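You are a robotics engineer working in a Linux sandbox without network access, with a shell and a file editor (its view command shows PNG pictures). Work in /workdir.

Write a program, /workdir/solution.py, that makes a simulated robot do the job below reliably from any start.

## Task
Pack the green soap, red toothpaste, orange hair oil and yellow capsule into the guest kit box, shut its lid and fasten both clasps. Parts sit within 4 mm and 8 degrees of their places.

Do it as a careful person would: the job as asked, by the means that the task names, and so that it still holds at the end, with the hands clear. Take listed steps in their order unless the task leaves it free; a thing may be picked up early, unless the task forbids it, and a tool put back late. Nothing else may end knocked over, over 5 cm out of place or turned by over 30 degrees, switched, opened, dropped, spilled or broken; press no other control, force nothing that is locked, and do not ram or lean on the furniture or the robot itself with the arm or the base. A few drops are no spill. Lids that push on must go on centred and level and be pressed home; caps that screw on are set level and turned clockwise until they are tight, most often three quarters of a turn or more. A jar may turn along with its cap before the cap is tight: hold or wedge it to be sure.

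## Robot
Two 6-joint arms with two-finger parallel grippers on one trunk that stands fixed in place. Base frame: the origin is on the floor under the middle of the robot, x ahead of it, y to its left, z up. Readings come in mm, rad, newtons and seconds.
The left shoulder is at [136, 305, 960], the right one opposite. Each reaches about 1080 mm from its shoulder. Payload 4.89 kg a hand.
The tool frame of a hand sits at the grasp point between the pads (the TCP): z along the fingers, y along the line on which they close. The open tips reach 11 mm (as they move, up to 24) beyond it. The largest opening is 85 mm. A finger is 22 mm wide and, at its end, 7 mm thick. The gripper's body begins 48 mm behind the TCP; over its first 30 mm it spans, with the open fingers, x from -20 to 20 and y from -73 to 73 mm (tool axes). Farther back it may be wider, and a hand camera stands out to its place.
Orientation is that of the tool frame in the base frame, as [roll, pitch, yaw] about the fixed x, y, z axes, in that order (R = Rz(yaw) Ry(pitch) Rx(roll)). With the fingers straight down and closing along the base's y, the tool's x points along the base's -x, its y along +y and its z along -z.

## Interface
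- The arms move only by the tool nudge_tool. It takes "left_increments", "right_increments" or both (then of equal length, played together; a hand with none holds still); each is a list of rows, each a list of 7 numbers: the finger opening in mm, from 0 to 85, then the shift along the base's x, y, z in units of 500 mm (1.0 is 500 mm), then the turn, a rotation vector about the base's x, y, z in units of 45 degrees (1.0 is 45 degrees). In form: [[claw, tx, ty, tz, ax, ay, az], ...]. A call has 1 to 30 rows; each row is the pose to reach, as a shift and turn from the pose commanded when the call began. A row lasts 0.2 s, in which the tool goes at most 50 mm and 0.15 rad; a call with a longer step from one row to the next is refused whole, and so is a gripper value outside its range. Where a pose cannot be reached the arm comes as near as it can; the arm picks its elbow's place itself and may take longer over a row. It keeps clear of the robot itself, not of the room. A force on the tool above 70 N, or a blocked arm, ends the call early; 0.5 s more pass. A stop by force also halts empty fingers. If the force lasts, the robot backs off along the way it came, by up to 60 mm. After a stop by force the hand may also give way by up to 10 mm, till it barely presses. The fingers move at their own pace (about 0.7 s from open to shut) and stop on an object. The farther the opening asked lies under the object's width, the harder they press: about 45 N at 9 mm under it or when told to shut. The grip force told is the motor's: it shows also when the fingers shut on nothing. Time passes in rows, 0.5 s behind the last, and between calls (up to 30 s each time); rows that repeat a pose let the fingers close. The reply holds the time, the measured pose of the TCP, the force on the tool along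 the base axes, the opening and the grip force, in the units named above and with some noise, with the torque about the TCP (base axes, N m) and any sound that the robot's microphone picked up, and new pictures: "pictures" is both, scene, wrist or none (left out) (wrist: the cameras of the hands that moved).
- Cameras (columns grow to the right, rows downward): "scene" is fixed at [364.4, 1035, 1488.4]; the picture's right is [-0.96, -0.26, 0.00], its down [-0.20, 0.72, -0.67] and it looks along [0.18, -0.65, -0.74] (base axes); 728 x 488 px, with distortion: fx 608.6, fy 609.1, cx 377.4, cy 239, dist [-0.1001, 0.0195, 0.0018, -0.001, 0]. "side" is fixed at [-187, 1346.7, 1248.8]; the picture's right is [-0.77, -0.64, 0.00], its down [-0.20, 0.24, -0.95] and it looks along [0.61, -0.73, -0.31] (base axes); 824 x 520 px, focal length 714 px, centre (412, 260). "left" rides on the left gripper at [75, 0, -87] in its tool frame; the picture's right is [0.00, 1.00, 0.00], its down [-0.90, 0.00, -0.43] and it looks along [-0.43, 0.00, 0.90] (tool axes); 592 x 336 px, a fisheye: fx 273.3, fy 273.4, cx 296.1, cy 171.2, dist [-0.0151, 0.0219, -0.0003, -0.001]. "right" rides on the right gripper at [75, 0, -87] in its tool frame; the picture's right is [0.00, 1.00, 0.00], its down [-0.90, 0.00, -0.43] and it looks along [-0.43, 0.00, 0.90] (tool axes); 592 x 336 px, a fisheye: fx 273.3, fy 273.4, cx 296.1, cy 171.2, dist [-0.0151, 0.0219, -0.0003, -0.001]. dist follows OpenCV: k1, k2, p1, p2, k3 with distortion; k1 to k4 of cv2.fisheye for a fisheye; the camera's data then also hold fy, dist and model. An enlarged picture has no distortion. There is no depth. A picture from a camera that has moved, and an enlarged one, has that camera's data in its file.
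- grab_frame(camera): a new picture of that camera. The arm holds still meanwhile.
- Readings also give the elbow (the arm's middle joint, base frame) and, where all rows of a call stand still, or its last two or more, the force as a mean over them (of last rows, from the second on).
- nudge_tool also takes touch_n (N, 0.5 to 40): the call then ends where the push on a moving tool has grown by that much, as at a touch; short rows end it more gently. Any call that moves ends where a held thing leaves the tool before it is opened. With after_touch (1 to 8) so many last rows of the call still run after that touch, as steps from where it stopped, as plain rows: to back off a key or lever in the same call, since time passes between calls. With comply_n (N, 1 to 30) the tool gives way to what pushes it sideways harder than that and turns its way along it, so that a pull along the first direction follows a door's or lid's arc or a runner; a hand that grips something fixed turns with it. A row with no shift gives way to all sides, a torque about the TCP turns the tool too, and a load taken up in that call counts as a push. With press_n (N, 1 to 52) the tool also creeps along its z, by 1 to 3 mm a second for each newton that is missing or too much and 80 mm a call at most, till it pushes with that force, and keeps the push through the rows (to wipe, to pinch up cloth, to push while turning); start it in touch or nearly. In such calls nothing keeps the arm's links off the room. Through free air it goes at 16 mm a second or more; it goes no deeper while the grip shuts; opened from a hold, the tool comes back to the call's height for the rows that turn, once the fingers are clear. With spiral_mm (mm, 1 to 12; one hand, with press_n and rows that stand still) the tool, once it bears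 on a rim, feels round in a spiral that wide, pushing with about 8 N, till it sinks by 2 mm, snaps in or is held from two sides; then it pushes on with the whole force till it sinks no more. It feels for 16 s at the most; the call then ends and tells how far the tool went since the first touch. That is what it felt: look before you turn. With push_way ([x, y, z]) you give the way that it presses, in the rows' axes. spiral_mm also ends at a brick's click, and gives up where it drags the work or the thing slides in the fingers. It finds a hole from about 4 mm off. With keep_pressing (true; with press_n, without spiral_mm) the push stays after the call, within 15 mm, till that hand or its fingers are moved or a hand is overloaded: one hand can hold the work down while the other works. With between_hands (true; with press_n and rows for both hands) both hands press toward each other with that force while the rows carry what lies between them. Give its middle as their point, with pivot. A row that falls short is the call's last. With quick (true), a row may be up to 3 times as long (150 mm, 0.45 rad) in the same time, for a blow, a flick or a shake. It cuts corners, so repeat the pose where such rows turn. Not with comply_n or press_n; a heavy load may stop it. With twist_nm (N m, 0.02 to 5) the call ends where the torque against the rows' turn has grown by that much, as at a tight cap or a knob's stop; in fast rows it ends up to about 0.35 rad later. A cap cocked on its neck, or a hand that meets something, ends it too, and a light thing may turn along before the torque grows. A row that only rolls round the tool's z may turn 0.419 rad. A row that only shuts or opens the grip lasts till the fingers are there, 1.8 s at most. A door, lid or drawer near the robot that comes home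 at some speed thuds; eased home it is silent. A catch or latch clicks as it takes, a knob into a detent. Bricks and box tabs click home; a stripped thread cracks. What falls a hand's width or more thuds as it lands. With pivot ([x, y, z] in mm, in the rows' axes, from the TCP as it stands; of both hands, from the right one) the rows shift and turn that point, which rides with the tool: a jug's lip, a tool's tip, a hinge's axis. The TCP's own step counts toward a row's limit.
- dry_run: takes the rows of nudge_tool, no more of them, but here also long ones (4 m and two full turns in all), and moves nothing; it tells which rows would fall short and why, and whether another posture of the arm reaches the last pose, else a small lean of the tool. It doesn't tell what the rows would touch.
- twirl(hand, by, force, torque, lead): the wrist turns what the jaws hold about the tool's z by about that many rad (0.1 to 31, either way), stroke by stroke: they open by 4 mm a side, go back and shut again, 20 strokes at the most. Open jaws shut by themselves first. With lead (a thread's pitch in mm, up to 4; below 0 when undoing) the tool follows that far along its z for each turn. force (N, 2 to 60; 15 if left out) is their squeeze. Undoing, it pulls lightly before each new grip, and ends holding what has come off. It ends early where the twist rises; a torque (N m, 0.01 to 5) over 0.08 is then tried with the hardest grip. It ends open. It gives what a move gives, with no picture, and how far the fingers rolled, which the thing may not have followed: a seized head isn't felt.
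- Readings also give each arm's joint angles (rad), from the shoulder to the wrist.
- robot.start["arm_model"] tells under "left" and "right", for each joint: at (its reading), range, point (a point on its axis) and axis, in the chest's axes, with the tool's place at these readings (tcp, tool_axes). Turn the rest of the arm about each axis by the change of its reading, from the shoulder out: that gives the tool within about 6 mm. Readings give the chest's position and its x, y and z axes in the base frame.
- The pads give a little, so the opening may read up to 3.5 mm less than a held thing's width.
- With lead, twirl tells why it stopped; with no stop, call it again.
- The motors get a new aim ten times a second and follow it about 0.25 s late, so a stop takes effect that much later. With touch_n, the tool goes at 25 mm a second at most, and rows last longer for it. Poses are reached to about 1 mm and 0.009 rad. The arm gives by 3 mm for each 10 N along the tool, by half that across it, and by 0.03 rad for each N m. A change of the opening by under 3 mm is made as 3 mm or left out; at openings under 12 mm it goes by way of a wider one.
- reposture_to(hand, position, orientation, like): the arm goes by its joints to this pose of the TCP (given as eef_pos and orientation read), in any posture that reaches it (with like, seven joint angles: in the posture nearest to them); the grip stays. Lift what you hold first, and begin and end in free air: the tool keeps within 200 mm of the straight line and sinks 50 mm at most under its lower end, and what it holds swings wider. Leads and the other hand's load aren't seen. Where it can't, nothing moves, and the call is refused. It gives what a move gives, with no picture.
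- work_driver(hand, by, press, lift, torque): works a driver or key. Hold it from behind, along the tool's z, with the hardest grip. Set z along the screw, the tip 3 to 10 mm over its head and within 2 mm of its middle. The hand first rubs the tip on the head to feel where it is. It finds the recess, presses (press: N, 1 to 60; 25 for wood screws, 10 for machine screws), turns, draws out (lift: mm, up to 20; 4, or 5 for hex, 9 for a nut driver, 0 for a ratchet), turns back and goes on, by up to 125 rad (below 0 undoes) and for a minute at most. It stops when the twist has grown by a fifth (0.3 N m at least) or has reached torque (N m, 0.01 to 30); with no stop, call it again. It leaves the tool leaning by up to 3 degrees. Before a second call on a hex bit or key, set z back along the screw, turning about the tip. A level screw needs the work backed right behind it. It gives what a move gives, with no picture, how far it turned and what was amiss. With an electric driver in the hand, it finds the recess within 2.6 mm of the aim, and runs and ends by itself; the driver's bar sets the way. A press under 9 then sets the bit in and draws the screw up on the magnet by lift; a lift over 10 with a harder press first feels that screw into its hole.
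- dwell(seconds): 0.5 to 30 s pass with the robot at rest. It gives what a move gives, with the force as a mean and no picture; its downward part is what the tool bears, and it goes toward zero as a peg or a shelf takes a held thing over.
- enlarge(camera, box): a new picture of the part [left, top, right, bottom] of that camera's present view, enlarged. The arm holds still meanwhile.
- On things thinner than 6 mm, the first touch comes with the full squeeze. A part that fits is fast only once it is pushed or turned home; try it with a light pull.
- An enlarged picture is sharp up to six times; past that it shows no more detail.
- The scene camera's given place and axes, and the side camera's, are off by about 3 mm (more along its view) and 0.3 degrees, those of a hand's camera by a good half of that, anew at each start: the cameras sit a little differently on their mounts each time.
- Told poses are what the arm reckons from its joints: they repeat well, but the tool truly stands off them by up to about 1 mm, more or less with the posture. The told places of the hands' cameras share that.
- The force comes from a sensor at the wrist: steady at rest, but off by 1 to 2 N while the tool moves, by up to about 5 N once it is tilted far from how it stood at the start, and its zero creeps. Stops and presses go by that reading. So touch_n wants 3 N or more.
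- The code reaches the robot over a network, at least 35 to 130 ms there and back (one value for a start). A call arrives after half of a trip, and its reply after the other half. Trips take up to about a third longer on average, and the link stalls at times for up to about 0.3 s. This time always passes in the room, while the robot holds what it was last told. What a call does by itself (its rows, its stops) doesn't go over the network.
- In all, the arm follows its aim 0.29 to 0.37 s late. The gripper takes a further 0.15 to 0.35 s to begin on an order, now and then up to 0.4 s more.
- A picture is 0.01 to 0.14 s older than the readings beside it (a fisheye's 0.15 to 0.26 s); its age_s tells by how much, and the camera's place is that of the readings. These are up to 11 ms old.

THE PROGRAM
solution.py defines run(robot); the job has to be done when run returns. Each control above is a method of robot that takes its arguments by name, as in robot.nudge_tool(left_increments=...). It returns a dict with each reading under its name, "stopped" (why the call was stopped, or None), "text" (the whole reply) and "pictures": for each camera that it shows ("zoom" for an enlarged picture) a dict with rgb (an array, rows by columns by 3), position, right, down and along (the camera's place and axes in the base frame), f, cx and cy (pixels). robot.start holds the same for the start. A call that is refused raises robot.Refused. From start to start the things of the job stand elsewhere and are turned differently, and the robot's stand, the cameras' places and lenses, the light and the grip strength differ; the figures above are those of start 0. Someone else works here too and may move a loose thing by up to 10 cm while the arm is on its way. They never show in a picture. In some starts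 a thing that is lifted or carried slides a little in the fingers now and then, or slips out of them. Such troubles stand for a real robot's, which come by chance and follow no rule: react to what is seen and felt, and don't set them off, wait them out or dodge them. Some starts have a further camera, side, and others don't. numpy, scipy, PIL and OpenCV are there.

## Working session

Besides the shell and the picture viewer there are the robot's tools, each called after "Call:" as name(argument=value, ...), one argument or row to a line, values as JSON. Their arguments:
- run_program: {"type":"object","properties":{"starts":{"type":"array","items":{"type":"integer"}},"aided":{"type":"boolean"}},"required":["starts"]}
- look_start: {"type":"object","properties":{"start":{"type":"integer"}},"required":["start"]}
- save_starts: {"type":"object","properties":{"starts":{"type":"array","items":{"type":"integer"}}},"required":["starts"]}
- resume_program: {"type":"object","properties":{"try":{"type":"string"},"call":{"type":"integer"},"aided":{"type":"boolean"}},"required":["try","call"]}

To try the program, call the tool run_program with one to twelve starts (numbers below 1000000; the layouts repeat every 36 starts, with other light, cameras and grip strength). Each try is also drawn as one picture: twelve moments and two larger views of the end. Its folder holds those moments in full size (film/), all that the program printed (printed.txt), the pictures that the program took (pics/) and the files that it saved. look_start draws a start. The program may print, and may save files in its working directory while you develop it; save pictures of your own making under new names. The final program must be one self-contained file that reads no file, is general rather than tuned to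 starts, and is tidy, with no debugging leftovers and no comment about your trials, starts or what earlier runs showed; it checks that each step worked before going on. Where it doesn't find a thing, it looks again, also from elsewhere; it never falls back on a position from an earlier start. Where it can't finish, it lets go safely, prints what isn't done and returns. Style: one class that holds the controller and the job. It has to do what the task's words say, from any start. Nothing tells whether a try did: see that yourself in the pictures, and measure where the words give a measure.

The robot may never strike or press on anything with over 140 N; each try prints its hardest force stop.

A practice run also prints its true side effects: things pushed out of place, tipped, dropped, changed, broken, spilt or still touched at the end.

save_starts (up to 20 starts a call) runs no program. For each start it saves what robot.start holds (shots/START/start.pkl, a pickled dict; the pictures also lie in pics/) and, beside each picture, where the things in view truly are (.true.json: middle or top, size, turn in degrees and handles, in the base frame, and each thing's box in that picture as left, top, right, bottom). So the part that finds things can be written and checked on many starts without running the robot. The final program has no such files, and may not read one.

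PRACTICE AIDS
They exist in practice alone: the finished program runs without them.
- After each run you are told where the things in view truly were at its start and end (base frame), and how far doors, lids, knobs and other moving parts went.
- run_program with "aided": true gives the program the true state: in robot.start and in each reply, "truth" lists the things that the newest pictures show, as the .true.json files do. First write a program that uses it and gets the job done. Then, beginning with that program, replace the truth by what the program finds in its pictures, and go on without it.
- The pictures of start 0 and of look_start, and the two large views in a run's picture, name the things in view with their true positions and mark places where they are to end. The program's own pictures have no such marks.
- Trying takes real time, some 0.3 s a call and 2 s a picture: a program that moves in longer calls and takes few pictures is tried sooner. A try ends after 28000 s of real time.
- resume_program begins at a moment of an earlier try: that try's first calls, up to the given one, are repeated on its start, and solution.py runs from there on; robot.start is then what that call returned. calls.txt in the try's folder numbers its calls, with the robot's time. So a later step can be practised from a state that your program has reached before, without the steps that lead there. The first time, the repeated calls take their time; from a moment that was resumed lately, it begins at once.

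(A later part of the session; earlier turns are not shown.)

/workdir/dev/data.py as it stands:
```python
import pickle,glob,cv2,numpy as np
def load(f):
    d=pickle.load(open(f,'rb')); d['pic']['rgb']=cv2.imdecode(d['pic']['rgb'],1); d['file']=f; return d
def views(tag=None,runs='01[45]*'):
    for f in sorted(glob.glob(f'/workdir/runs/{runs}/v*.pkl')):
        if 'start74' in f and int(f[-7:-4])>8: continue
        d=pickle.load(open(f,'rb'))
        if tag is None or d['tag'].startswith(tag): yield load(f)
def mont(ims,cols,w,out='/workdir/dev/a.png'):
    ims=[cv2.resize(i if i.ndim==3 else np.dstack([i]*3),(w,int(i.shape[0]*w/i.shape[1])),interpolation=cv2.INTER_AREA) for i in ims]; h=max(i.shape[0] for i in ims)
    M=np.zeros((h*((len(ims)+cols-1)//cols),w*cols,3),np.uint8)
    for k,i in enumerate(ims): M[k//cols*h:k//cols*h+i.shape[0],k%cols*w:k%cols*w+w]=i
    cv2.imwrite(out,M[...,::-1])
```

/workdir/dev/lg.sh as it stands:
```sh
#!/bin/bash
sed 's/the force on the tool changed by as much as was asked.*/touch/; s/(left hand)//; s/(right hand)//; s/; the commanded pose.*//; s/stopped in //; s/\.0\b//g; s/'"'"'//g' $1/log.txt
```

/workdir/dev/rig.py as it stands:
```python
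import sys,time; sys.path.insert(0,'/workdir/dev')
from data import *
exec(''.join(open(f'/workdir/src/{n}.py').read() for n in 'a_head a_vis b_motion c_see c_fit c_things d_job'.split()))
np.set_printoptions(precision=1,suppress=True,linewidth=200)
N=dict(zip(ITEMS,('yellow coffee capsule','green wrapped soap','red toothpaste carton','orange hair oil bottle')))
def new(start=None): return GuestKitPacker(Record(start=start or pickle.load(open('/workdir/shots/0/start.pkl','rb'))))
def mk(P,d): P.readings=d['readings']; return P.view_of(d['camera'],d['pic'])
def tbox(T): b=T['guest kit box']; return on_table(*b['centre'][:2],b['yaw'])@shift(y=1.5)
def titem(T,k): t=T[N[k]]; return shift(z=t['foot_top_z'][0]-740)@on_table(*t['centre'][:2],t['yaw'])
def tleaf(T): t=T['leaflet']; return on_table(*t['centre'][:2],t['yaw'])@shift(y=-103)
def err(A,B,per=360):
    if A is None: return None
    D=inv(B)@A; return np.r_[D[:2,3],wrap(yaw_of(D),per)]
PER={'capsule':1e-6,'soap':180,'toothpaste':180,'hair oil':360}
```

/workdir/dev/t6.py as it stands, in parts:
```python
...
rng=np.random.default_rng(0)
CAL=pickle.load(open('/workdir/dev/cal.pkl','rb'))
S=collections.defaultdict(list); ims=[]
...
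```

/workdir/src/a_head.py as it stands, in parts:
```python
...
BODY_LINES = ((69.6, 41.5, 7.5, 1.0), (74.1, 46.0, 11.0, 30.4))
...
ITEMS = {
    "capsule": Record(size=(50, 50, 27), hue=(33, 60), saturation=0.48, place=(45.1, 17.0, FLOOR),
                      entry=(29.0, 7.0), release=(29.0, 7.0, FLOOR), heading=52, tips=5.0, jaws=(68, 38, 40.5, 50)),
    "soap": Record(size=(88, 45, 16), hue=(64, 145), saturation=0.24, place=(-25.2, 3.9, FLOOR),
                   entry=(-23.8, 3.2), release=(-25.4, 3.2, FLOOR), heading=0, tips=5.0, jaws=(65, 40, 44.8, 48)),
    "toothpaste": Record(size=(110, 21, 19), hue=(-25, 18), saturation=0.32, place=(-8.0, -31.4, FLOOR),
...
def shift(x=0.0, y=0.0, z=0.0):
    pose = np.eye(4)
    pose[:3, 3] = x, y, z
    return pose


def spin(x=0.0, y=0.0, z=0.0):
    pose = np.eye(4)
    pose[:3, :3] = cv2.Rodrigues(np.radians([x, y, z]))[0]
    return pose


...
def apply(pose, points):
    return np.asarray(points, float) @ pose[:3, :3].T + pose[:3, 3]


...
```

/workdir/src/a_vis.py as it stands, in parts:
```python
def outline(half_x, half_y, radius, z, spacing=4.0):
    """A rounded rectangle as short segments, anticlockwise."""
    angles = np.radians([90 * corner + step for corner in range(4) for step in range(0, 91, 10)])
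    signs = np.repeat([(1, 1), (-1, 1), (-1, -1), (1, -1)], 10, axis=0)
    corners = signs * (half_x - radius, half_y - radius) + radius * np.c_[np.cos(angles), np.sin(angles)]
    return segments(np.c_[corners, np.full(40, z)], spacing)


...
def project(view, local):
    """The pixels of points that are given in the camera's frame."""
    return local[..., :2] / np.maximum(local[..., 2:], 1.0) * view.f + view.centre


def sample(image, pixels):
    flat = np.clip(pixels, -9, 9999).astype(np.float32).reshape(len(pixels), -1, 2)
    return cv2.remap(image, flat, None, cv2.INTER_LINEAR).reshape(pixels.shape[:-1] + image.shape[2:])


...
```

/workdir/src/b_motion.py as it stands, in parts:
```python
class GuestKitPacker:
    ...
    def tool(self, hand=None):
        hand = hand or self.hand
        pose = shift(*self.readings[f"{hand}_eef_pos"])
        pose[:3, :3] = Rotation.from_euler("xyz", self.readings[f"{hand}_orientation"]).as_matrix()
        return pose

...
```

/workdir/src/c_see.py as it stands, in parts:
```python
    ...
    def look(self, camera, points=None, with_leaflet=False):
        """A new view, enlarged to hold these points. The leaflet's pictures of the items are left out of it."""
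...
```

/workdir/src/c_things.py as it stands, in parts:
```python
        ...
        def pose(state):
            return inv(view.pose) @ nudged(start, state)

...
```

Call:
run_program(
  starts=[72,75,101,85],
  aided=true,
)

```text
start 72: the program ran to its end; ended at 383 s after 199 calls; force stops 0; side effects: none; picture: runs/016_start72/film.png
truly, at the start (base frame, mm): guest kit box middle [506.0, 447.0, 756.0], turned -15.0 degrees; red toothpaste carton middle [500.0, 609.0, 749.0], turned -9.0 degrees; green wrapped soap middle [637.0, 680.0, 748.0], turned -82.0 degrees; yellow coffee capsule middle [660.0, 481.0, 753.0], turned -38.0 degrees; orange hair oil bottle middle [622.0, 266.0, 748.0], turned 3.0 degrees; guest box lid middle [506.0, 449.0, 780.0], turned to -0.0 degrees (shut 0.0, open 170.0)
truly, at the end (base frame, mm): guest kit box middle [508.0, 447.0, 756.0], turned -15.0 degrees; red toothpaste carton middle [491.0, 420.0, 753.0], turned -14.0 degrees; green wrapped soap middle [483.0, 457.0, 752.0], turned -14.0 degrees; yellow coffee capsule middle [555.0, 453.0, 757.0], turned 0.0 degrees; orange hair oil bottle middle [492.0, 449.0, 768.0], turned -15.0 degrees; left clasp middle [455.0, 411.0, 766.0], turned to -0.0 degrees (shut 0.0, open 95.0); guest box lid middle [508.0, 448.0, 780.0], turned to -0.0 degrees (shut 0.0, open 170.0); right clasp middle [536.0, 389.0, 766.0], turned to -0.0 degrees (shut 0.0, open 95.0); teal mailer front wall middle [350.0, -672.0, 741.0], turned to 0.0 degrees (shut 90.0, open 0.0); teal mailer left front ear middle [455.0, -673.0, 741.0], turned to -0.0 degrees (shut 90.0, open 0.0)
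truly, parts that move: guest box lid turns from 0 (shut) to 170 (open) degrees: -0 at the start, -0 to 124.1 on the way, -0 at the end; teal mailer front wall turns from 90 (shut) to 0 (open) degrees: 0 at the start, 0 to 0 on the way, 0 at the end; teal mailer left front ear turns from 90 (shut) to 0 (open) degrees: -0 at the start, -0 to -0 on the way, -0 at the end; left clasp turns from 0 (shut) to 95 (open) degrees: 95 at the start, -0 to 95 on the way, -0 at the end; right clasp turns from 0 (shut) to 95 (open) degrees: 95 at the start, -0 to 95 on the way, -0 at the end
fill: the hand met something on its way down
The guest kit is packed and fastened.

start 75: the program ran to its end; ended at 408 s after 234 calls; force stops 0; side effects: none; picture: runs/016_start75/film.png
truly, at the start (base frame, mm): guest kit box middle [626.0, 99.0, 756.0], turned -33.0 degrees; red toothpaste carton middle [773.0, 254.0, 749.0], turned -99.0 degrees; green wrapped soap middle [939.0, 193.0, 748.0], turned -15.0 degrees; yellow coffee capsule middle [807.0, 9.0, 753.0], turned 3.0 degrees; orange hair oil bottle middle [554.0, -128.0, 748.0], turned 149.0 degrees; guest box lid middle [626.0, 100.0, 780.0], turned to -0.0 degrees (shut 0.0, open 170.0); right clasp middle [630.0, 28.0, 780.0], turned to 95.0 degrees (shut 0.0, open 95.0); leaflet middle [889.0, -132.0, 873.0], turned -135.0 degrees
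truly, at the end (base frame, mm): guest kit box middle [626.0, 104.0, 756.0], turned -34.0 degrees; red toothpaste carton middle [603.0, 84.0, 753.0], turned -34.0 degrees; green wrapped soap middle [608.0, 123.0, 752.0], turned -34.0 degrees; yellow coffee capsule middle [674.0, 95.0, 757.0], turned 21.0 degrees; orange hair oil bottle middle [612.0, 112.0, 768.0], turned -34.0 degrees
truly, parts that move: guest box lid turns from 0 (shut) to 170 (open) degrees: -0 at the start, -0 to 124.3 on the way, -0 at the end; right clasp turns from 0 (shut) to 95 (open) degrees: 95 at the start, -0 to 95 on the way, -0 at the end; left clasp turns from 0 (shut) to 95 (open) degrees: 95 at the start, -0 to 95 on the way, -0 at the end
shut_lid: the box was not found
fasten_clasps: a clasp is still open
fasten_clasps: the hand fell short
fasten_clasps: the hand fell short
fasten_clasps: the hand fell short
fasten_clasps: the hand fell short
Stopped: fasten_clasps failed 5 times.
Not done: fastening the clasps.

start 101: the program ran to its end; ended at 309 s after 151 calls; force stops 0; side effects: none; picture: runs/016_start101/film.png
truly, at the start (base frame, mm): guest kit box middle [727.0, 81.0, 756.0], turned 114.0 degrees; red toothpaste carton middle [598.0, 207.0, 749.0], turned -151.0 degrees; green wrapped soap middle [856.0, 172.0, 748.0], turned 166.0 degrees; yellow coffee capsule middle [504.0, -64.0, 753.0], turned 58.0 degrees; orange hair oil bottle middle [531.0, 97.0, 748.0], turned -64.0 degrees; guest box lid middle [725.0, 81.0, 780.0], turned to -0.0 degrees (shut 0.0, open 170.0); left clasp middle [796.0, 65.0, 780.0], turned to 95.0 degrees (shut 0.0, open 95.0); leaflet middle [904.0, -37.0, 873.0], turned -138.0 degrees
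truly, at the end (base frame, mm): guest kit box middle [730.0, 78.0, 756.0], turned 111.0 degrees; red toothpaste carton middle [761.0, 81.0, 753.0], turned 111.0 degrees; green wrapped soap middle [734.0, 53.0, 752.0], turned 112.0 degrees; yellow coffee capsule middle [696.0, 113.0, 757.0], turned 45.0 degrees; orange hair oil bottle middle [738.0, 64.0, 768.0], turned 111.0 degrees
truly, parts that move: guest box lid turns from 0 (shut) to 170 (open) degrees: -0 at the start, -0 to 124.3 on the way, -0 at the end; left clasp turns from 0 (shut) to 95 (open) degrees: 95 at the start, -0 to 95 on the way, -0 at the end; right clasp turns from 0 (shut) to 95 (open) degrees: 95 at the start, -0 to 95 on the way, -0 at the end
The guest kit is packed and fastened.

start 85: the program ran to its end; ended at 284 s after 159 calls; force stops 0; side effects: none; picture: runs/016_start85/film.png
truly, at the start (base frame, mm): guest kit box middle [817.0, 103.0, 756.0], turned -49.0 degrees; red toothpaste carton middle [756.0, 242.0, 749.0], turned -135.0 degrees; green wrapped soap middle [900.0, 235.0, 748.0], turned 2.0 degrees; yellow coffee capsule middle [684.0, -60.0, 753.0], turned -68.0 degrees; orange hair oil bottle middle [649.0, 48.0, 748.0], turned 59.0 degrees; guest box lid middle [818.0, 104.0, 780.0], turned to -0.0 degrees (shut 0.0, open 170.0)
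truly, at the end (base frame, mm): guest kit box middle [823.0, 104.0, 756.0], turned -48.0 degrees; red toothpaste carton middle [796.0, 90.0, 753.0], turned 132.0 degrees; green wrapped soap middle [810.0, 127.0, 752.0], turned -48.0 degrees; yellow coffee capsule middle [867.0, 84.0, 757.0], turned -64.0 degrees; orange hair oil bottle middle [811.0, 116.0, 768.0], turned -48.0 degrees
truly, parts that move: guest box lid turns from 0 (shut) to 170 (open) degrees: -0 at the start, -0 to 124.5 on the way, -0 at the end; right clasp turns from 0 (shut) to 95 (open) degrees: 95 at the start, -0 to 95 on the way, -0 at the end; left clasp turns from 0 (shut) to 95 (open) degrees: 95 at the start, -0 to 95 on the way, -0 at the end
The guest kit is packed and fastened.
```

```bash
cd /workdir && for s in 72 75; do echo == $s; dev/lg.sh runs/016_start$s; done
cat >> dev/data.py <<'EOF'
import json
def metas(run):
    "stored state + picture of each look of a debug run"
    run=run if run.startswith('/') else '/workdir/runs/'+run
    pics=sorted(glob.glob(run+'/pics/*_zoom.png'),key=lambda f:int(f.split('/')[-1].split('_')[0])); out=[]
    try: f=open(run+'/meta.pkl','rb')
    except FileNotFoundError: return out
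    for k,p in enumerate(pics):
        try: d=pickle.load(f)
        except EOFError: break
        d['png']=p; d['file']=f"{run.split('/')[-1]}#{k}"; out.append(d)
    return out
def pic(d):
    p=json.load(open(d['png'][:-3]+'json')); p['rgb']=cv2.imread(d['png'])[...,::-1].copy(); return p
def allmetas(tag,runs='*'):
    for r in sorted(glob.glob('/workdir/runs/'+runs)):
        for d in metas(r):
            if d['tag']==tag: yield d
EOF
cat >> dev/rig.py <<'EOF'
import copy
_P0=new()
def restore(d,with_leaflet=False):
    P=copy.copy(_P0); vars(P).update(copy.deepcopy(d['state'])); d['pic']=p=pic(d)
    P.robot=Record(enlarge=lambda **k:{'pictures':{'zoom':p}})
    return P,P.look(d['camera'],None,with_leaflet or P.leaflet is None)
def dots(im,v,pts,c=(255,0,255)):
    for p in project(v,apply(inv(v.pose),pts)): cv2.circle(im,tuple(int(x) for x in np.clip(p,-99,9999).round()),1,c,-1)
EOF
cat > dev/sh.py <<'EOF'
"sh.py cols width run#k,k,k ... : pictures with the state that the program held before looking"
from rig import *
ims=[]; raw='-r' in sys.argv
for a in sys.argv[3:]:
    if a=='-r': continue
    run,ks=a.split('#'); M=metas(run)
    for k in ks.split(','):
        d=M[int(k)]; P,v=restore(d); im=d['pic']['rgb'].copy()
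        if not raw:
            if P.box is not None:
                for l in BODY_LINES: dots(im,v,apply(P.box,outline(*l,8)[:,0]))
            for n,p in P.items.items():
                if P.held and P.held.name==n: p=P.tool()@P.held.pose
                l,b,h=ITEMS[n].size; dots(im,v,apply(p,outline(l/2,b/2,24 if n=='capsule' else 1,h/2,8)[:,0]),(0,255,255))
            if P.leaflet is not None: dots(im,v,apply(P.leaflet@spin(x=60)@shift(y=157),outline(210,150.5,1,0,12)[:,0]),(255,0,0))
        cv2.putText(im,f"{run[-9:]}#{k} {d['tag']}",(5,22),0,.7,(255,255,0),2); ims.append(im)
mont(ims,int(sys.argv[1]),int(sys.argv[2]))
EOF
```

```text
== 72
survey l t 6
  #1 survey leaflet [730. 531.] -90
  #7 calibrate leaflet [722. 528.] -91 [ 2.1 -2.2  0.4]
relocate toothpaste l t 23
put_aside l t 41
     46.2 err [ 0.2  0.5 -1.2] F [ 0.3 -0.4  1.1] w 20.8 row 11 : touch
  #9 calibrate leaflet [722. 528.] -91 [ 2.1 -2.2  0.4]
slide_box l t 50
swing 42 65 l t 50
  #11 box [505.5 448.4] -15 lid 64.5 (E[ 0.1 -0.  -0.3] lid 64.8)
swing -42 124 l t 74
  #13 box [506.2 447.8] -15 lid 122.5 (E[-0.  -0.6 -0.1] lid 124)
pack capsule l t 93
  #16 box [506.3 448.1] -15 lid 122.5 (E[-0.  -0.4 -0.1] lid 124) c[-16.6 -10.9   0.    0. ](T[-16.1 -10.7   0.5] tilt 0)
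adjust capsule l t 118
  #18 box [506.3 448.1] -15 lid 122.5 (E[ 0.  -0.4 -0. ] lid 124) c[-0.7 -0.7  0.   0. ](T[-1.3 -0.5  0.5] tilt 0)
pack soap l t 131
  #22 box [506.  448.9] -15 lid 122.5 (E[-0.2 -0.6 -0.3] lid 124) c[-0.8 -0.7  0.   0. ](T[-1.  -1.5  0.5] tilt 0) s[-0.7 -1.8  0.   0.4](T[-0.6 -2.   0.5] tilt 0)
pack toothpaste l t 166
  #27 box [505.9 448.4] -15 lid 123.5 (E[-0.2 -1.2 -0.4] lid 124) c[-0.7 -0.8  0.   0. ](T[-1.  -1.5  0.5] tilt 0) s[-0.9 -0.8  0.  -0. ](T[-0.6 -2.   0.5] tilt 0) t[-0.9  0.1  0.   0.7](T[-1.7  0.4  0.5] tilt 0)
pack hair oil l t 209
     235.5 err [-0.5 -0.2 -4. ] F [ 0.2 -0.3  1. ] w 27.1 row 1 : touch
     236.7 err [ 0.1 -0.2 -3.9] F [0.7 0.1 1.2] w 27.1 row 2 : touch
     237.8 err [-0.  -0.2 -3.9] F [ 1.1 -0.1  1.2] w 27.1 row 2 : touch
  !! pack the hand met something on its way down # 29
let_go l t 238
put_aside l t 239
     244.7 err [-0.1 -0.2 -4.6] F [0.9 0.4 0.4] w 27.1 row 11 : touch
     245.9 err [-0.1 -0.2 -4.5] F [0.6 0.1 0.2] w 27.1 row 3 : touch
review l t 249
survey [hair oil] l t 249
  #30 survey leaflet [722. 528.] -91 [ 2.1 -2.2  0.4]
  #31 box [505.8 448.5] -15 lid 123 (E[-0.4 -1.  -0.4] lid 124.1) c[-0.5  0.2  0.   0. ](T[-1.3 -0.5  0.5] tilt 0) s[-0.7 -0.7  0.   0.2](T[-0.6 -2.   0.5] tilt 0) t[-1.2  0.3  0.   0.8](T[-1.7  0.4  0.5] tilt 0)
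pack hair oil l t 256
  #33 load [-3.2 -1.4  0.3  3.3  0.   1.7] 0.92
  #34 box [506.3 448.8] -15 lid 123 (E[ 0.1 -0.6 -0.4] lid 124.1) c[-0.6 -0.3  0.   0. ](T[-1.3 -0.5  0.5] tilt 0) s[-0.1 -1.7  0.   0.5](T[-0.6 -2.   0.5] tilt 0) t[-1.1  0.2  0.   1. ](T[-1.7  0.4  0.5] tilt 0) h[1.4 0.3 0.  0.1](T[1.5 0.3 0.5] tilt 0)
swing -42 65 l t 283
  #36 locate_box FALSE
  #38 locate_box FALSE
  #40 box [505.6 447.1] -15 lid 67 (E[-0.6 -0.6 -0.1] lid 67.3) c[-0.6 -0.3  0.   0. ](T[-1.5  0.4  0.5] tilt 0) s[-0.1 -1.7  0.   0.5](T[-1.8 -1.2  0.5] tilt 0) t[-1.1  0.2  0.   1. ](T[-1.7  0.4  0.5] tilt 0) h[1.4 0.3 0.  0.1](T[1.5 0.3 0.5] tilt 0)
swing 42 0 l t 316
  #42 box [505.4 447.6] -15 lid 0 (E[-0.   0.2 -0.1] lid -0) c[-0.6 -0.3  0.   0. ](T[-0.5  0.7  0.5] tilt 0) s[-0.1 -1.7  0.   0.5](T[-0.8 -1.   0.5] tilt 0) t[-1.1  0.2  0.   1. ](T[-0.7  0.6  0.5] tilt 0) h[1.4 0.3 0.  0.1](T[2.2 1.5 0.5] tilt 0)
fasten 42 l t 338
     348.6 err [ 0.4 -0.2 -5.3] F [-2.4  0.3  2.1] w 69.3 row 9 : touch
     350.2 err [ 0.4  0.1 -5.1] F [-1.9  0.8  1.1] w 69.3 row 5 : touch
     352.9 err [-0.5 -0.2 -5.4] F [-3.5 -0.4 12.9] w 71.9
     355.3 err [-0.5 -0.8 -3.6] F [-3.1  0.   0. ] w 62.7 heard: click row 3 : the held thing left the tool
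fasten -42 l t 358
     365.8 err [-0.2  0.1 -4.9] F [-2.   0.4  1.8] w 70 row 10 : touch
     367.2 err [ 0.2  0.2 -4.7] F [-1.8  0.5  2. ] w 70.3 row 4 : touch
     370.5 err [-1.1 -0.2 -5.3] F [-4.1 -0.5 16. ] w 72.3
     373.1 err [-1.1 -0.7 -3.9] F [-3.   0.1  0.2] w 63.4 heard: click row 6 : the held thing left the tool
  #45 box [507.9 447.7] -15 lid 0 (E[-0.3 -0.9  0.2] lid -0) c[-0.6 -0.3  0.   0. ](T[-1.3 -0.5  0.5] tilt 0) s[-0.1 -1.7  0.   0.5](T[-1.5 -2.2  0.5] tilt 0) t[-1.1  0.2  0.   1. ](T[-1.4 -0.6  0.5] tilt 0) h[1.4 0.3 0.  0.1](T[1.5 0.3 0.5] tilt 0)
  #46 clasps [[-3, 1, -2], [-6, -5, -4]] [-0, -0]
== 75
survey l t 6
  #1 survey leaflet [825. -59.] -134 [-5.8  6.   0.7]
  #7 calibrate leaflet [817. -61.] -135 [ 0.9  1.6 -0.3]
  #7 calibrate leaflet [817. -61.] -135 [ 0.9  1.6 -0.3]
slide_box l t 23
swing 42 65 l t 23
  #9 box [625.5 100.7] -33 lid 65 (E[-0.5  0.2  0.2] lid 65.3)
swing -42 124 l t 47
  #11 box [626.5 102.4] -32 lid 123 (E[-0.8  0.8  0.5] lid 124)
pack capsule l t 64
  #14 box [626.5 102.4] -32 lid 123 (E[-0.9  0.8  0.5] lid 124) c[-16.   -9.9   0.    0. ](T[-16.4  -9.4   0.5] tilt 0)
adjust capsule l t 88
  #16 box [627.2 102.7] -32 lid 122.5 (E[ 0.1  0.6 -0.2] lid 124) c[-0.6  0.6  0.   0. ](T[-0.2  0.2  0.5] tilt 0)
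pack soap l t 102
  #19 box [627.  102.5] -32 lid 123 (E[ 0.1  0.3 -0.3] lid 124.1) c[-0.6  0.6  0.   0. ](T[-0.2  0.2  0.5] tilt 0) s[-0.3  0.1  0.   0.1](T[-0.5 -0.2  0.5] tilt 0)
pack toothpaste l t 128
  #22 box [627.5 102.7] -32 lid 123 (E[ 0.3  0.7 -0.3] lid 124.1) c[-0.6  0.6  0.   0. ](T[-0.2  0.2  0.5] tilt 0) s[-0.4  1.7  0.  -0.2](T[-0.5 -0.2  0.5] tilt 0) t[ 0.2 -0.1  0.  -0. ](T[0.5 0.4 0.5] tilt 0)
pack hair oil l t 157
  #25 box [627.  102.5] -32 lid 123 (E[ 0.1  0.3 -0.3] lid 124.1) c[-0.6  0.5  0.   0. ](T[-0.2  0.2  0.5] tilt 0) s[-0.4 -0.1  0.   0.3](T[-0.5 -0.2  0.5] tilt 0) t[ 0.6  0.   0.  -0.1](T[0.5 0.4 0.5] tilt 0) h[1.8 0.3 0.  0.5](T[1.9 1.  0.5] tilt 0)
swing -42 65 l t 185
  #27 locate_box FALSE
  #29 locate_box FALSE
  #31 locate_box FALSE
  !! inspect_box the box was not found # 32
let_go l t 220
review l t 224
survey [] l t 224
  #32 survey leaflet [817. -61.] -135 [ 0.9  1.6 -0.3]
  #33 locate_box FALSE
  #35 box [627.6 102.8] -33 lid 65.5 (E[-0.5  0.4  0.3] lid 65.5) c[-0.6  0.5  0.   0. ](T[-0.5  0.9  0.5] tilt 0) s[-0.4 -0.1  0.   0.3](T[-1.1  0.2  0.5] tilt 0) t[ 0.6  0.   0.  -0.1](T[1.  0.3 0.5] tilt 0) h[1.8 0.3 0.  0.5](T[1.1 0.2 0.5] tilt 0)
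swing 42 0 l t 231
  #37 box [628.3 102.7] -33 lid 0 (E[0.1 0.6 0.1] lid -0) c[-0.6  0.5  0.   0. ](T[-0.5  0.9  0.5] tilt 0) s[-0.4 -0.1  0.   0.3](T[ 0.3 -0.1  0.5] tilt 0) t[ 0.6  0.   0.  -0.1](T[1.  0.3 0.5] tilt 0) h[1.8 0.3 0.  0.5](T[1.9 0.7 0.5] tilt 0)
fasten 42 l t 249
     260 err [-0.5  0.3 -5.4] F [0.5 1.1 2.1] w 69.6 row 10 : touch
     261.6 err [-0.3  0.3 -5.1] F [0.7 0.9 2. ] w 69.6 row 5 : touch
     264.2 err [-0.1  0.6 -6. ] F [-0.9  0.5 14.1] w 70.8
     266.3 err [-0.6 -0.4 -4.5] F [0.  0.6 3.6] w 59.6 heard: click row 5 : the held thing left the tool
fasten -42 l t 270
     277.5 err [-0.5 -0.1 -5. ] F [0.9 1.5 2.7] w 69.2 row 11 : touch
     278.9 err [-0.3  0.2 -5.2] F [0.6 1.6 2.3] w 69.2 row 4 : touch
     281.6 err [-0.2  0.6 -6. ] F [-2.3  2.2 16.4] w 70.4
     283.3 err [ 0.1  0.7 -3. ] F [-0.3 -0.3  3.9] w 63.2 heard: click row 1 : the held thing left the tool
  #40 box [627.4  99.5] -33 lid 0 (E[-0.4 -0.1 -0. ] lid -0) c[-0.6  0.5  0.   0. ](T[-0.8 -0.5  0.5] tilt 0) s[-0.4 -0.1  0.   0.3](T[-0.5 -0.7  0.5] tilt 0) t[ 0.6  0.   0.  -0.1](T[ 0.1 -0.2  0.5] tilt 0) h[1.8 0.3 0.  0.5](T[1.1 0.2 0.5] tilt 0)
  #41 clasps [[2, 1, -5], [234, 234, 240]] [-0, -0]
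let_go l t 290
review l t 293
survey [] l t 293
  #41 survey leaflet [817. -61.] -135 [ 0.9  1.6 -0.3]
  #42 box [627.6  99.5] -33 lid 0 (E[-0.3  0.1 -0.1] lid -0) c[-0.6  0.5  0.   0. ](T[-0.8 -0.5  0.5] tilt 0) s[-0.4 -0.1  0.   0.3](T[-0.5 -0.7  0.5] tilt 0) t[ 0.6  0.   0.  -0.1](T[ 0.1 -0.2  0.5] tilt 0) h[1.8 0.3 0.  0.5](T[1.1 0.2 0.5] tilt 0)
fasten -42 l t 295
     304 err [-0.2  0.7 -5.3] F [0.7 0.6 2.1] w 69.6 row 10 : touch
     305.5 err [-0.1  0.7 -5.2] F [1.  1.4 2.8] w 69.6 row 5 : touch
     308.2 err [-0.1  0.3 -5.5] F [-2.4  1.6 16.3] w 71.2
     310.5 err [-0.1  0.9 -2.5] F [-1.9 -0.4 19. ] w 65.6
     312.6 err [-0.1  0.3 -1.4] F [-2.5  0.1 22.4] w 62.4
     314.7 err [-0.4  0.2 -1.1] F [-3.7 -1.3 24.7] w 58.4
     315.9 err [-0.6 -0.5  4.3] F [ 1.6 -1.4 14.1] w 72.4
     317.4 err [ 1.3 -1.9  6.9] F [ 0.5  0.7 -0.5] w 70.4
  !! fasten the hand fell short # 43
let_go l t 317
review l t 321
survey [] l t 321
  #43 survey leaflet [817. -61.] -135 [ 0.9  1.6 -0.3]
  #44 box [627. 101.] -33 lid 0 (E[-1.1  0.2 -0.3] lid -0) c[-0.6  0.5  0.   0. ](T[-1.3  0.4  0.5] tilt 0) s[-0.4 -0.1  0.   0.3](T[-1.1  0.2  0.5] tilt 0) t[ 0.6  0.   0.  -0.1](T[ 0.1 -0.2  0.5] tilt 0) h[1.8 0.3 0.  0.5](T[1.1 0.2 0.5] tilt 0)
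fasten -42 l t 323
     332.1 err [-0.   0.1 -4.8] F [0.9 1.2 2. ] w 69.6 row 11 : touch
     333.4 err [ 0.1  0.3 -5. ] F [1.1 1.1 1.9] w 69.6 row 4 : touch
     336.1 err [ 0.2  0.8 -5.8] F [-2.3  1.7 13.8] w 71.2
     338.4 err [ 0.   0.3 -2.4] F [-1.8  0.1 19.5] w 65.6
     340.2 err [-0.5  0.3 -1.4] F [-2.8  0.6 22.4] w 62.4
     342.1 err [-0.1  0.5 -1. ] F [-3.8 -1.5 24.2] w 58.4
     344 err [-0.5 -0.6  4.4] F [ 0.6  0.3 15.3] w 72.4
     345.5 err [ 1.4 -1.6  6.3] F [ 0.2  0.8 -0.1] w 70.4
  !! fasten the hand fell short # 45
let_go l t 346
review l t 349
survey [] l t 349
  #45 survey leaflet [817. -61.] -135 [ 0.9  1.6 -0.3]
  #46 box [626.9 102.2] -33 lid 0 (E[-0.5  0.8  0.5] lid -0) c[-0.6  0.5  0.   0. ](T[-0.8  1.7  0.5] tilt 0) s[-0.4 -0.1  0.   0.3](T[-0.3  0.3  0.5] tilt 0) t[ 0.6  0.   0.  -0.1](T[0.9 1.  0.5] tilt 0) h[1.8 0.3 0.  0.5](T[2.  0.5 0.5] tilt 0)
fasten -42 l t 351
     359.9 err [ 0.3  0.5 -5.1] F [0.5 1.  2.2] w 69.6 row 11 : touch
     361.4 err [-0.   0.1 -5.2] F [0.5 0.2 1.9] w 69.6 row 5 : touch
     364.1 err [-0.2  0.7 -5.9] F [-2.6  1.6 14.1] w 71.2
     366.4 err [ 0.1  0.7 -2.2] F [-1.9 -0.4 18.2] w 65.2
     368.2 err [-0.2  0.4 -1.4] F [-2.8  0.2 22.5] w 62
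     370.1 err [-0.4  0.1 -1.1] F [-3.2  0.7 24.4] w 58
     371.4 err [-0.6 -0.4  4.5] F [ 1.2 -0.7 15.4] w 72
     372.9 err [ 1.9 -1.9  6.4] F [ 0.   0.8 -0.1] w 70
  !! fasten the hand fell short # 47
let_go l t 373
review l t 376
survey [] l t 376
  #47 survey leaflet [817. -61.] -135 [ 0.9  1.6 -0.3]
  #48 box [626.9 104.4] -34 lid 0 (E[-0.5  1.   0.3] lid -0) c[-0.6  0.5  0.   0. ](T[-0.3  0.9  0.5] tilt 0) s[-0.4 -0.1  0.   0.3](T[-0.3  0.3  0.5] tilt 0) t[ 0.6  0.   0.  -0.1](T[0.1 0.5 0.5] tilt 0) h[1.8 0.3 0.  0.5](T[1.4 1.3 0.5] tilt 0)
fasten -42 l t 378
     387.6 err [-0.   0.3 -5.2] F [0.8 1.1 1.5] w 69.2 row 10 : touch
     389 err [ 0.5  0.2 -5.2] F [0.5 0.4 1.6] w 69.2 row 4 : touch
     391.7 err [-0.5  0.2 -5.8] F [-3.1  1.4 15.2] w 71.2
     394 err [ 0.2  0.7 -1.8] F [-2.2  0.6 19.4] w 65.6
     396.1 err [-0.9 -0.6 -1.7] F [-1.9  0.5 22.1] w 62.4
     398.4 err [ 0.2  1.4 -1.1] F [-4.2 -1.5 23.9] w 58.8
     399.7 err [-0.9 -0.7  4.8] F [ 1.5 -1.2 14.4] w 72.4
     401.1 err [ 1.7 -1.6  5.9] F [ 0.2  0.3 -0.2] w 70.8
  !! fasten the hand fell short # 49
let_go l t 401
```

View /workdir/runs/016_start85/film.png

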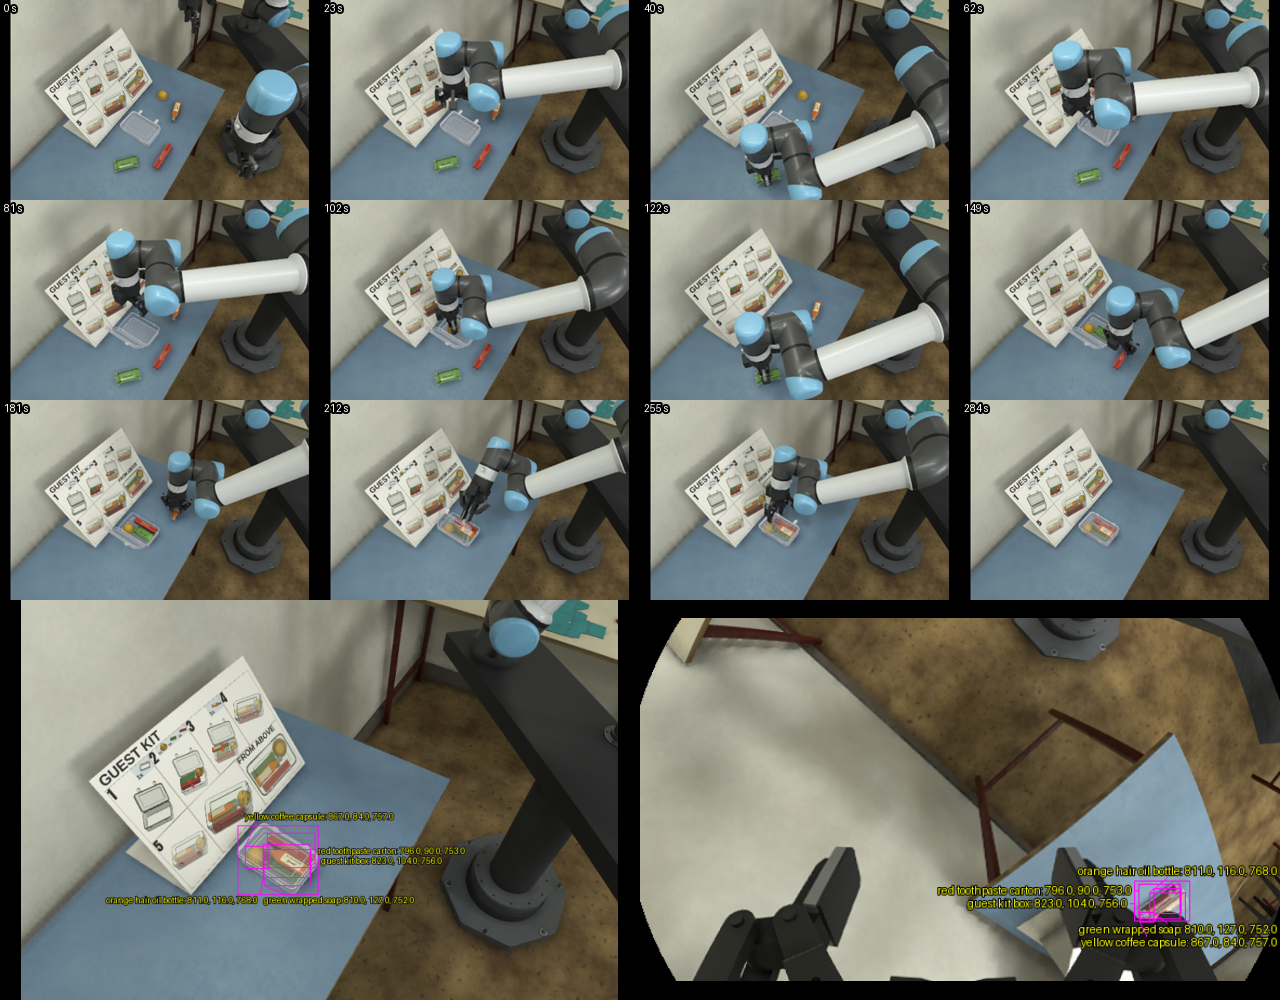

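```bash
cd /workdir && python dev/sh.py 3 592 016_start72#36,38 016_start75#27,41 016_start85#3,5
```

```text
(no output)
```

View /workdir/dev/a.png

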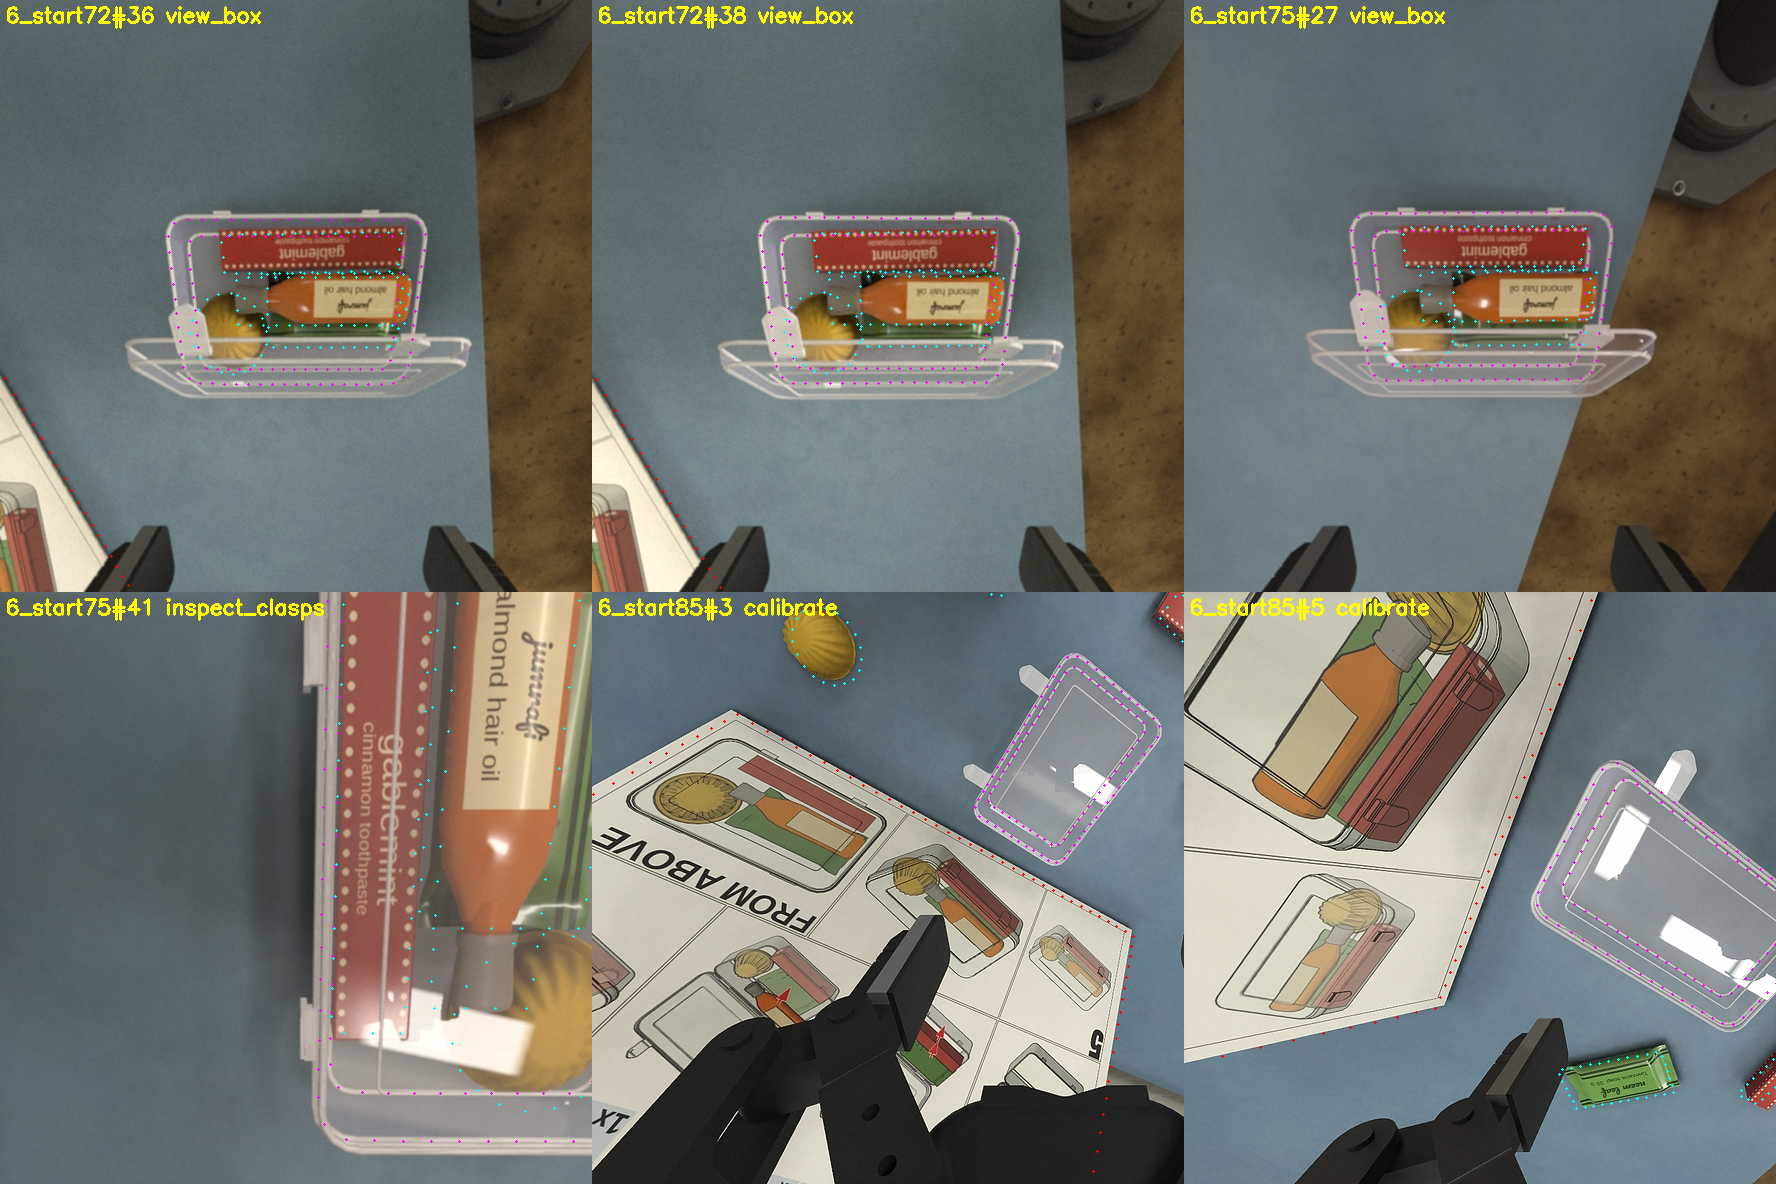

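```bash
cd /workdir && cat > dev/t8.py <<'EOF'
from rig import *
CAL=pickle.load(open('/workdir/dev/cal.pkl','rb'))
ims=[]; acc={}
for run in CAL:
    P=new(); P.mount_error=CAL[run]
    for d in views('item hair',run):
        T=d['truth']; I=titem(T,'hair oil'); P.hand=d['camera']; v=mk(P,d)
        if I[2,3]>741: continue
        side=apply(inv(I),v.pose[:3,3])[0]>0
        for z in (17,8.5):
            y,x=np.mgrid[20:-20:-.125,-60:60:.125]
            im=sample(d['pic']['rgb'],project(v,apply(inv(v.pose)@I,np.stack([x,y,0*x+z],-1))))
            acc.setdefault((z,side),[]).append(im)
for k,a in sorted(acc.items()):
    im=np.mean(a,0).astype(np.uint8); print(k,len(a))
    for x in range(-60,61,10): cv2.line(im,((x+60)*8,0),((x+60)*8,14),(255,255,0)); cv2.putText(im,str(x),((x+60)*8,28),0,.5,(255,255,0))
    ims.append(im)
    if k[0]==17:
        b=im[...,2].astype(float); px=np.r_[b[88:100],b[220:232]].mean(0); g=np.gradient(px); print(' label x',np.argmax(g[120:300])/8+15-60,np.argmin(g[400:640])/8+50-60)
        py=b[:,200:500].mean(1); g=np.gradient(py); print(' label y',20-np.argmax(g[60:100])/8-7.5,20-np.argmin(g[220:260])/8-27.5)
mont(ims,2,960)
EOF
python dev/t8.py
```

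```text
(8.5, np.False_) 13
(8.5, np.True_) 5
(17, np.False_) 13
 label x -43.5 4.5
 label y 11.0 -9.5
(17, np.True_) 5
 label x -41.375 6.0
 label y 10.0 -10.375
```

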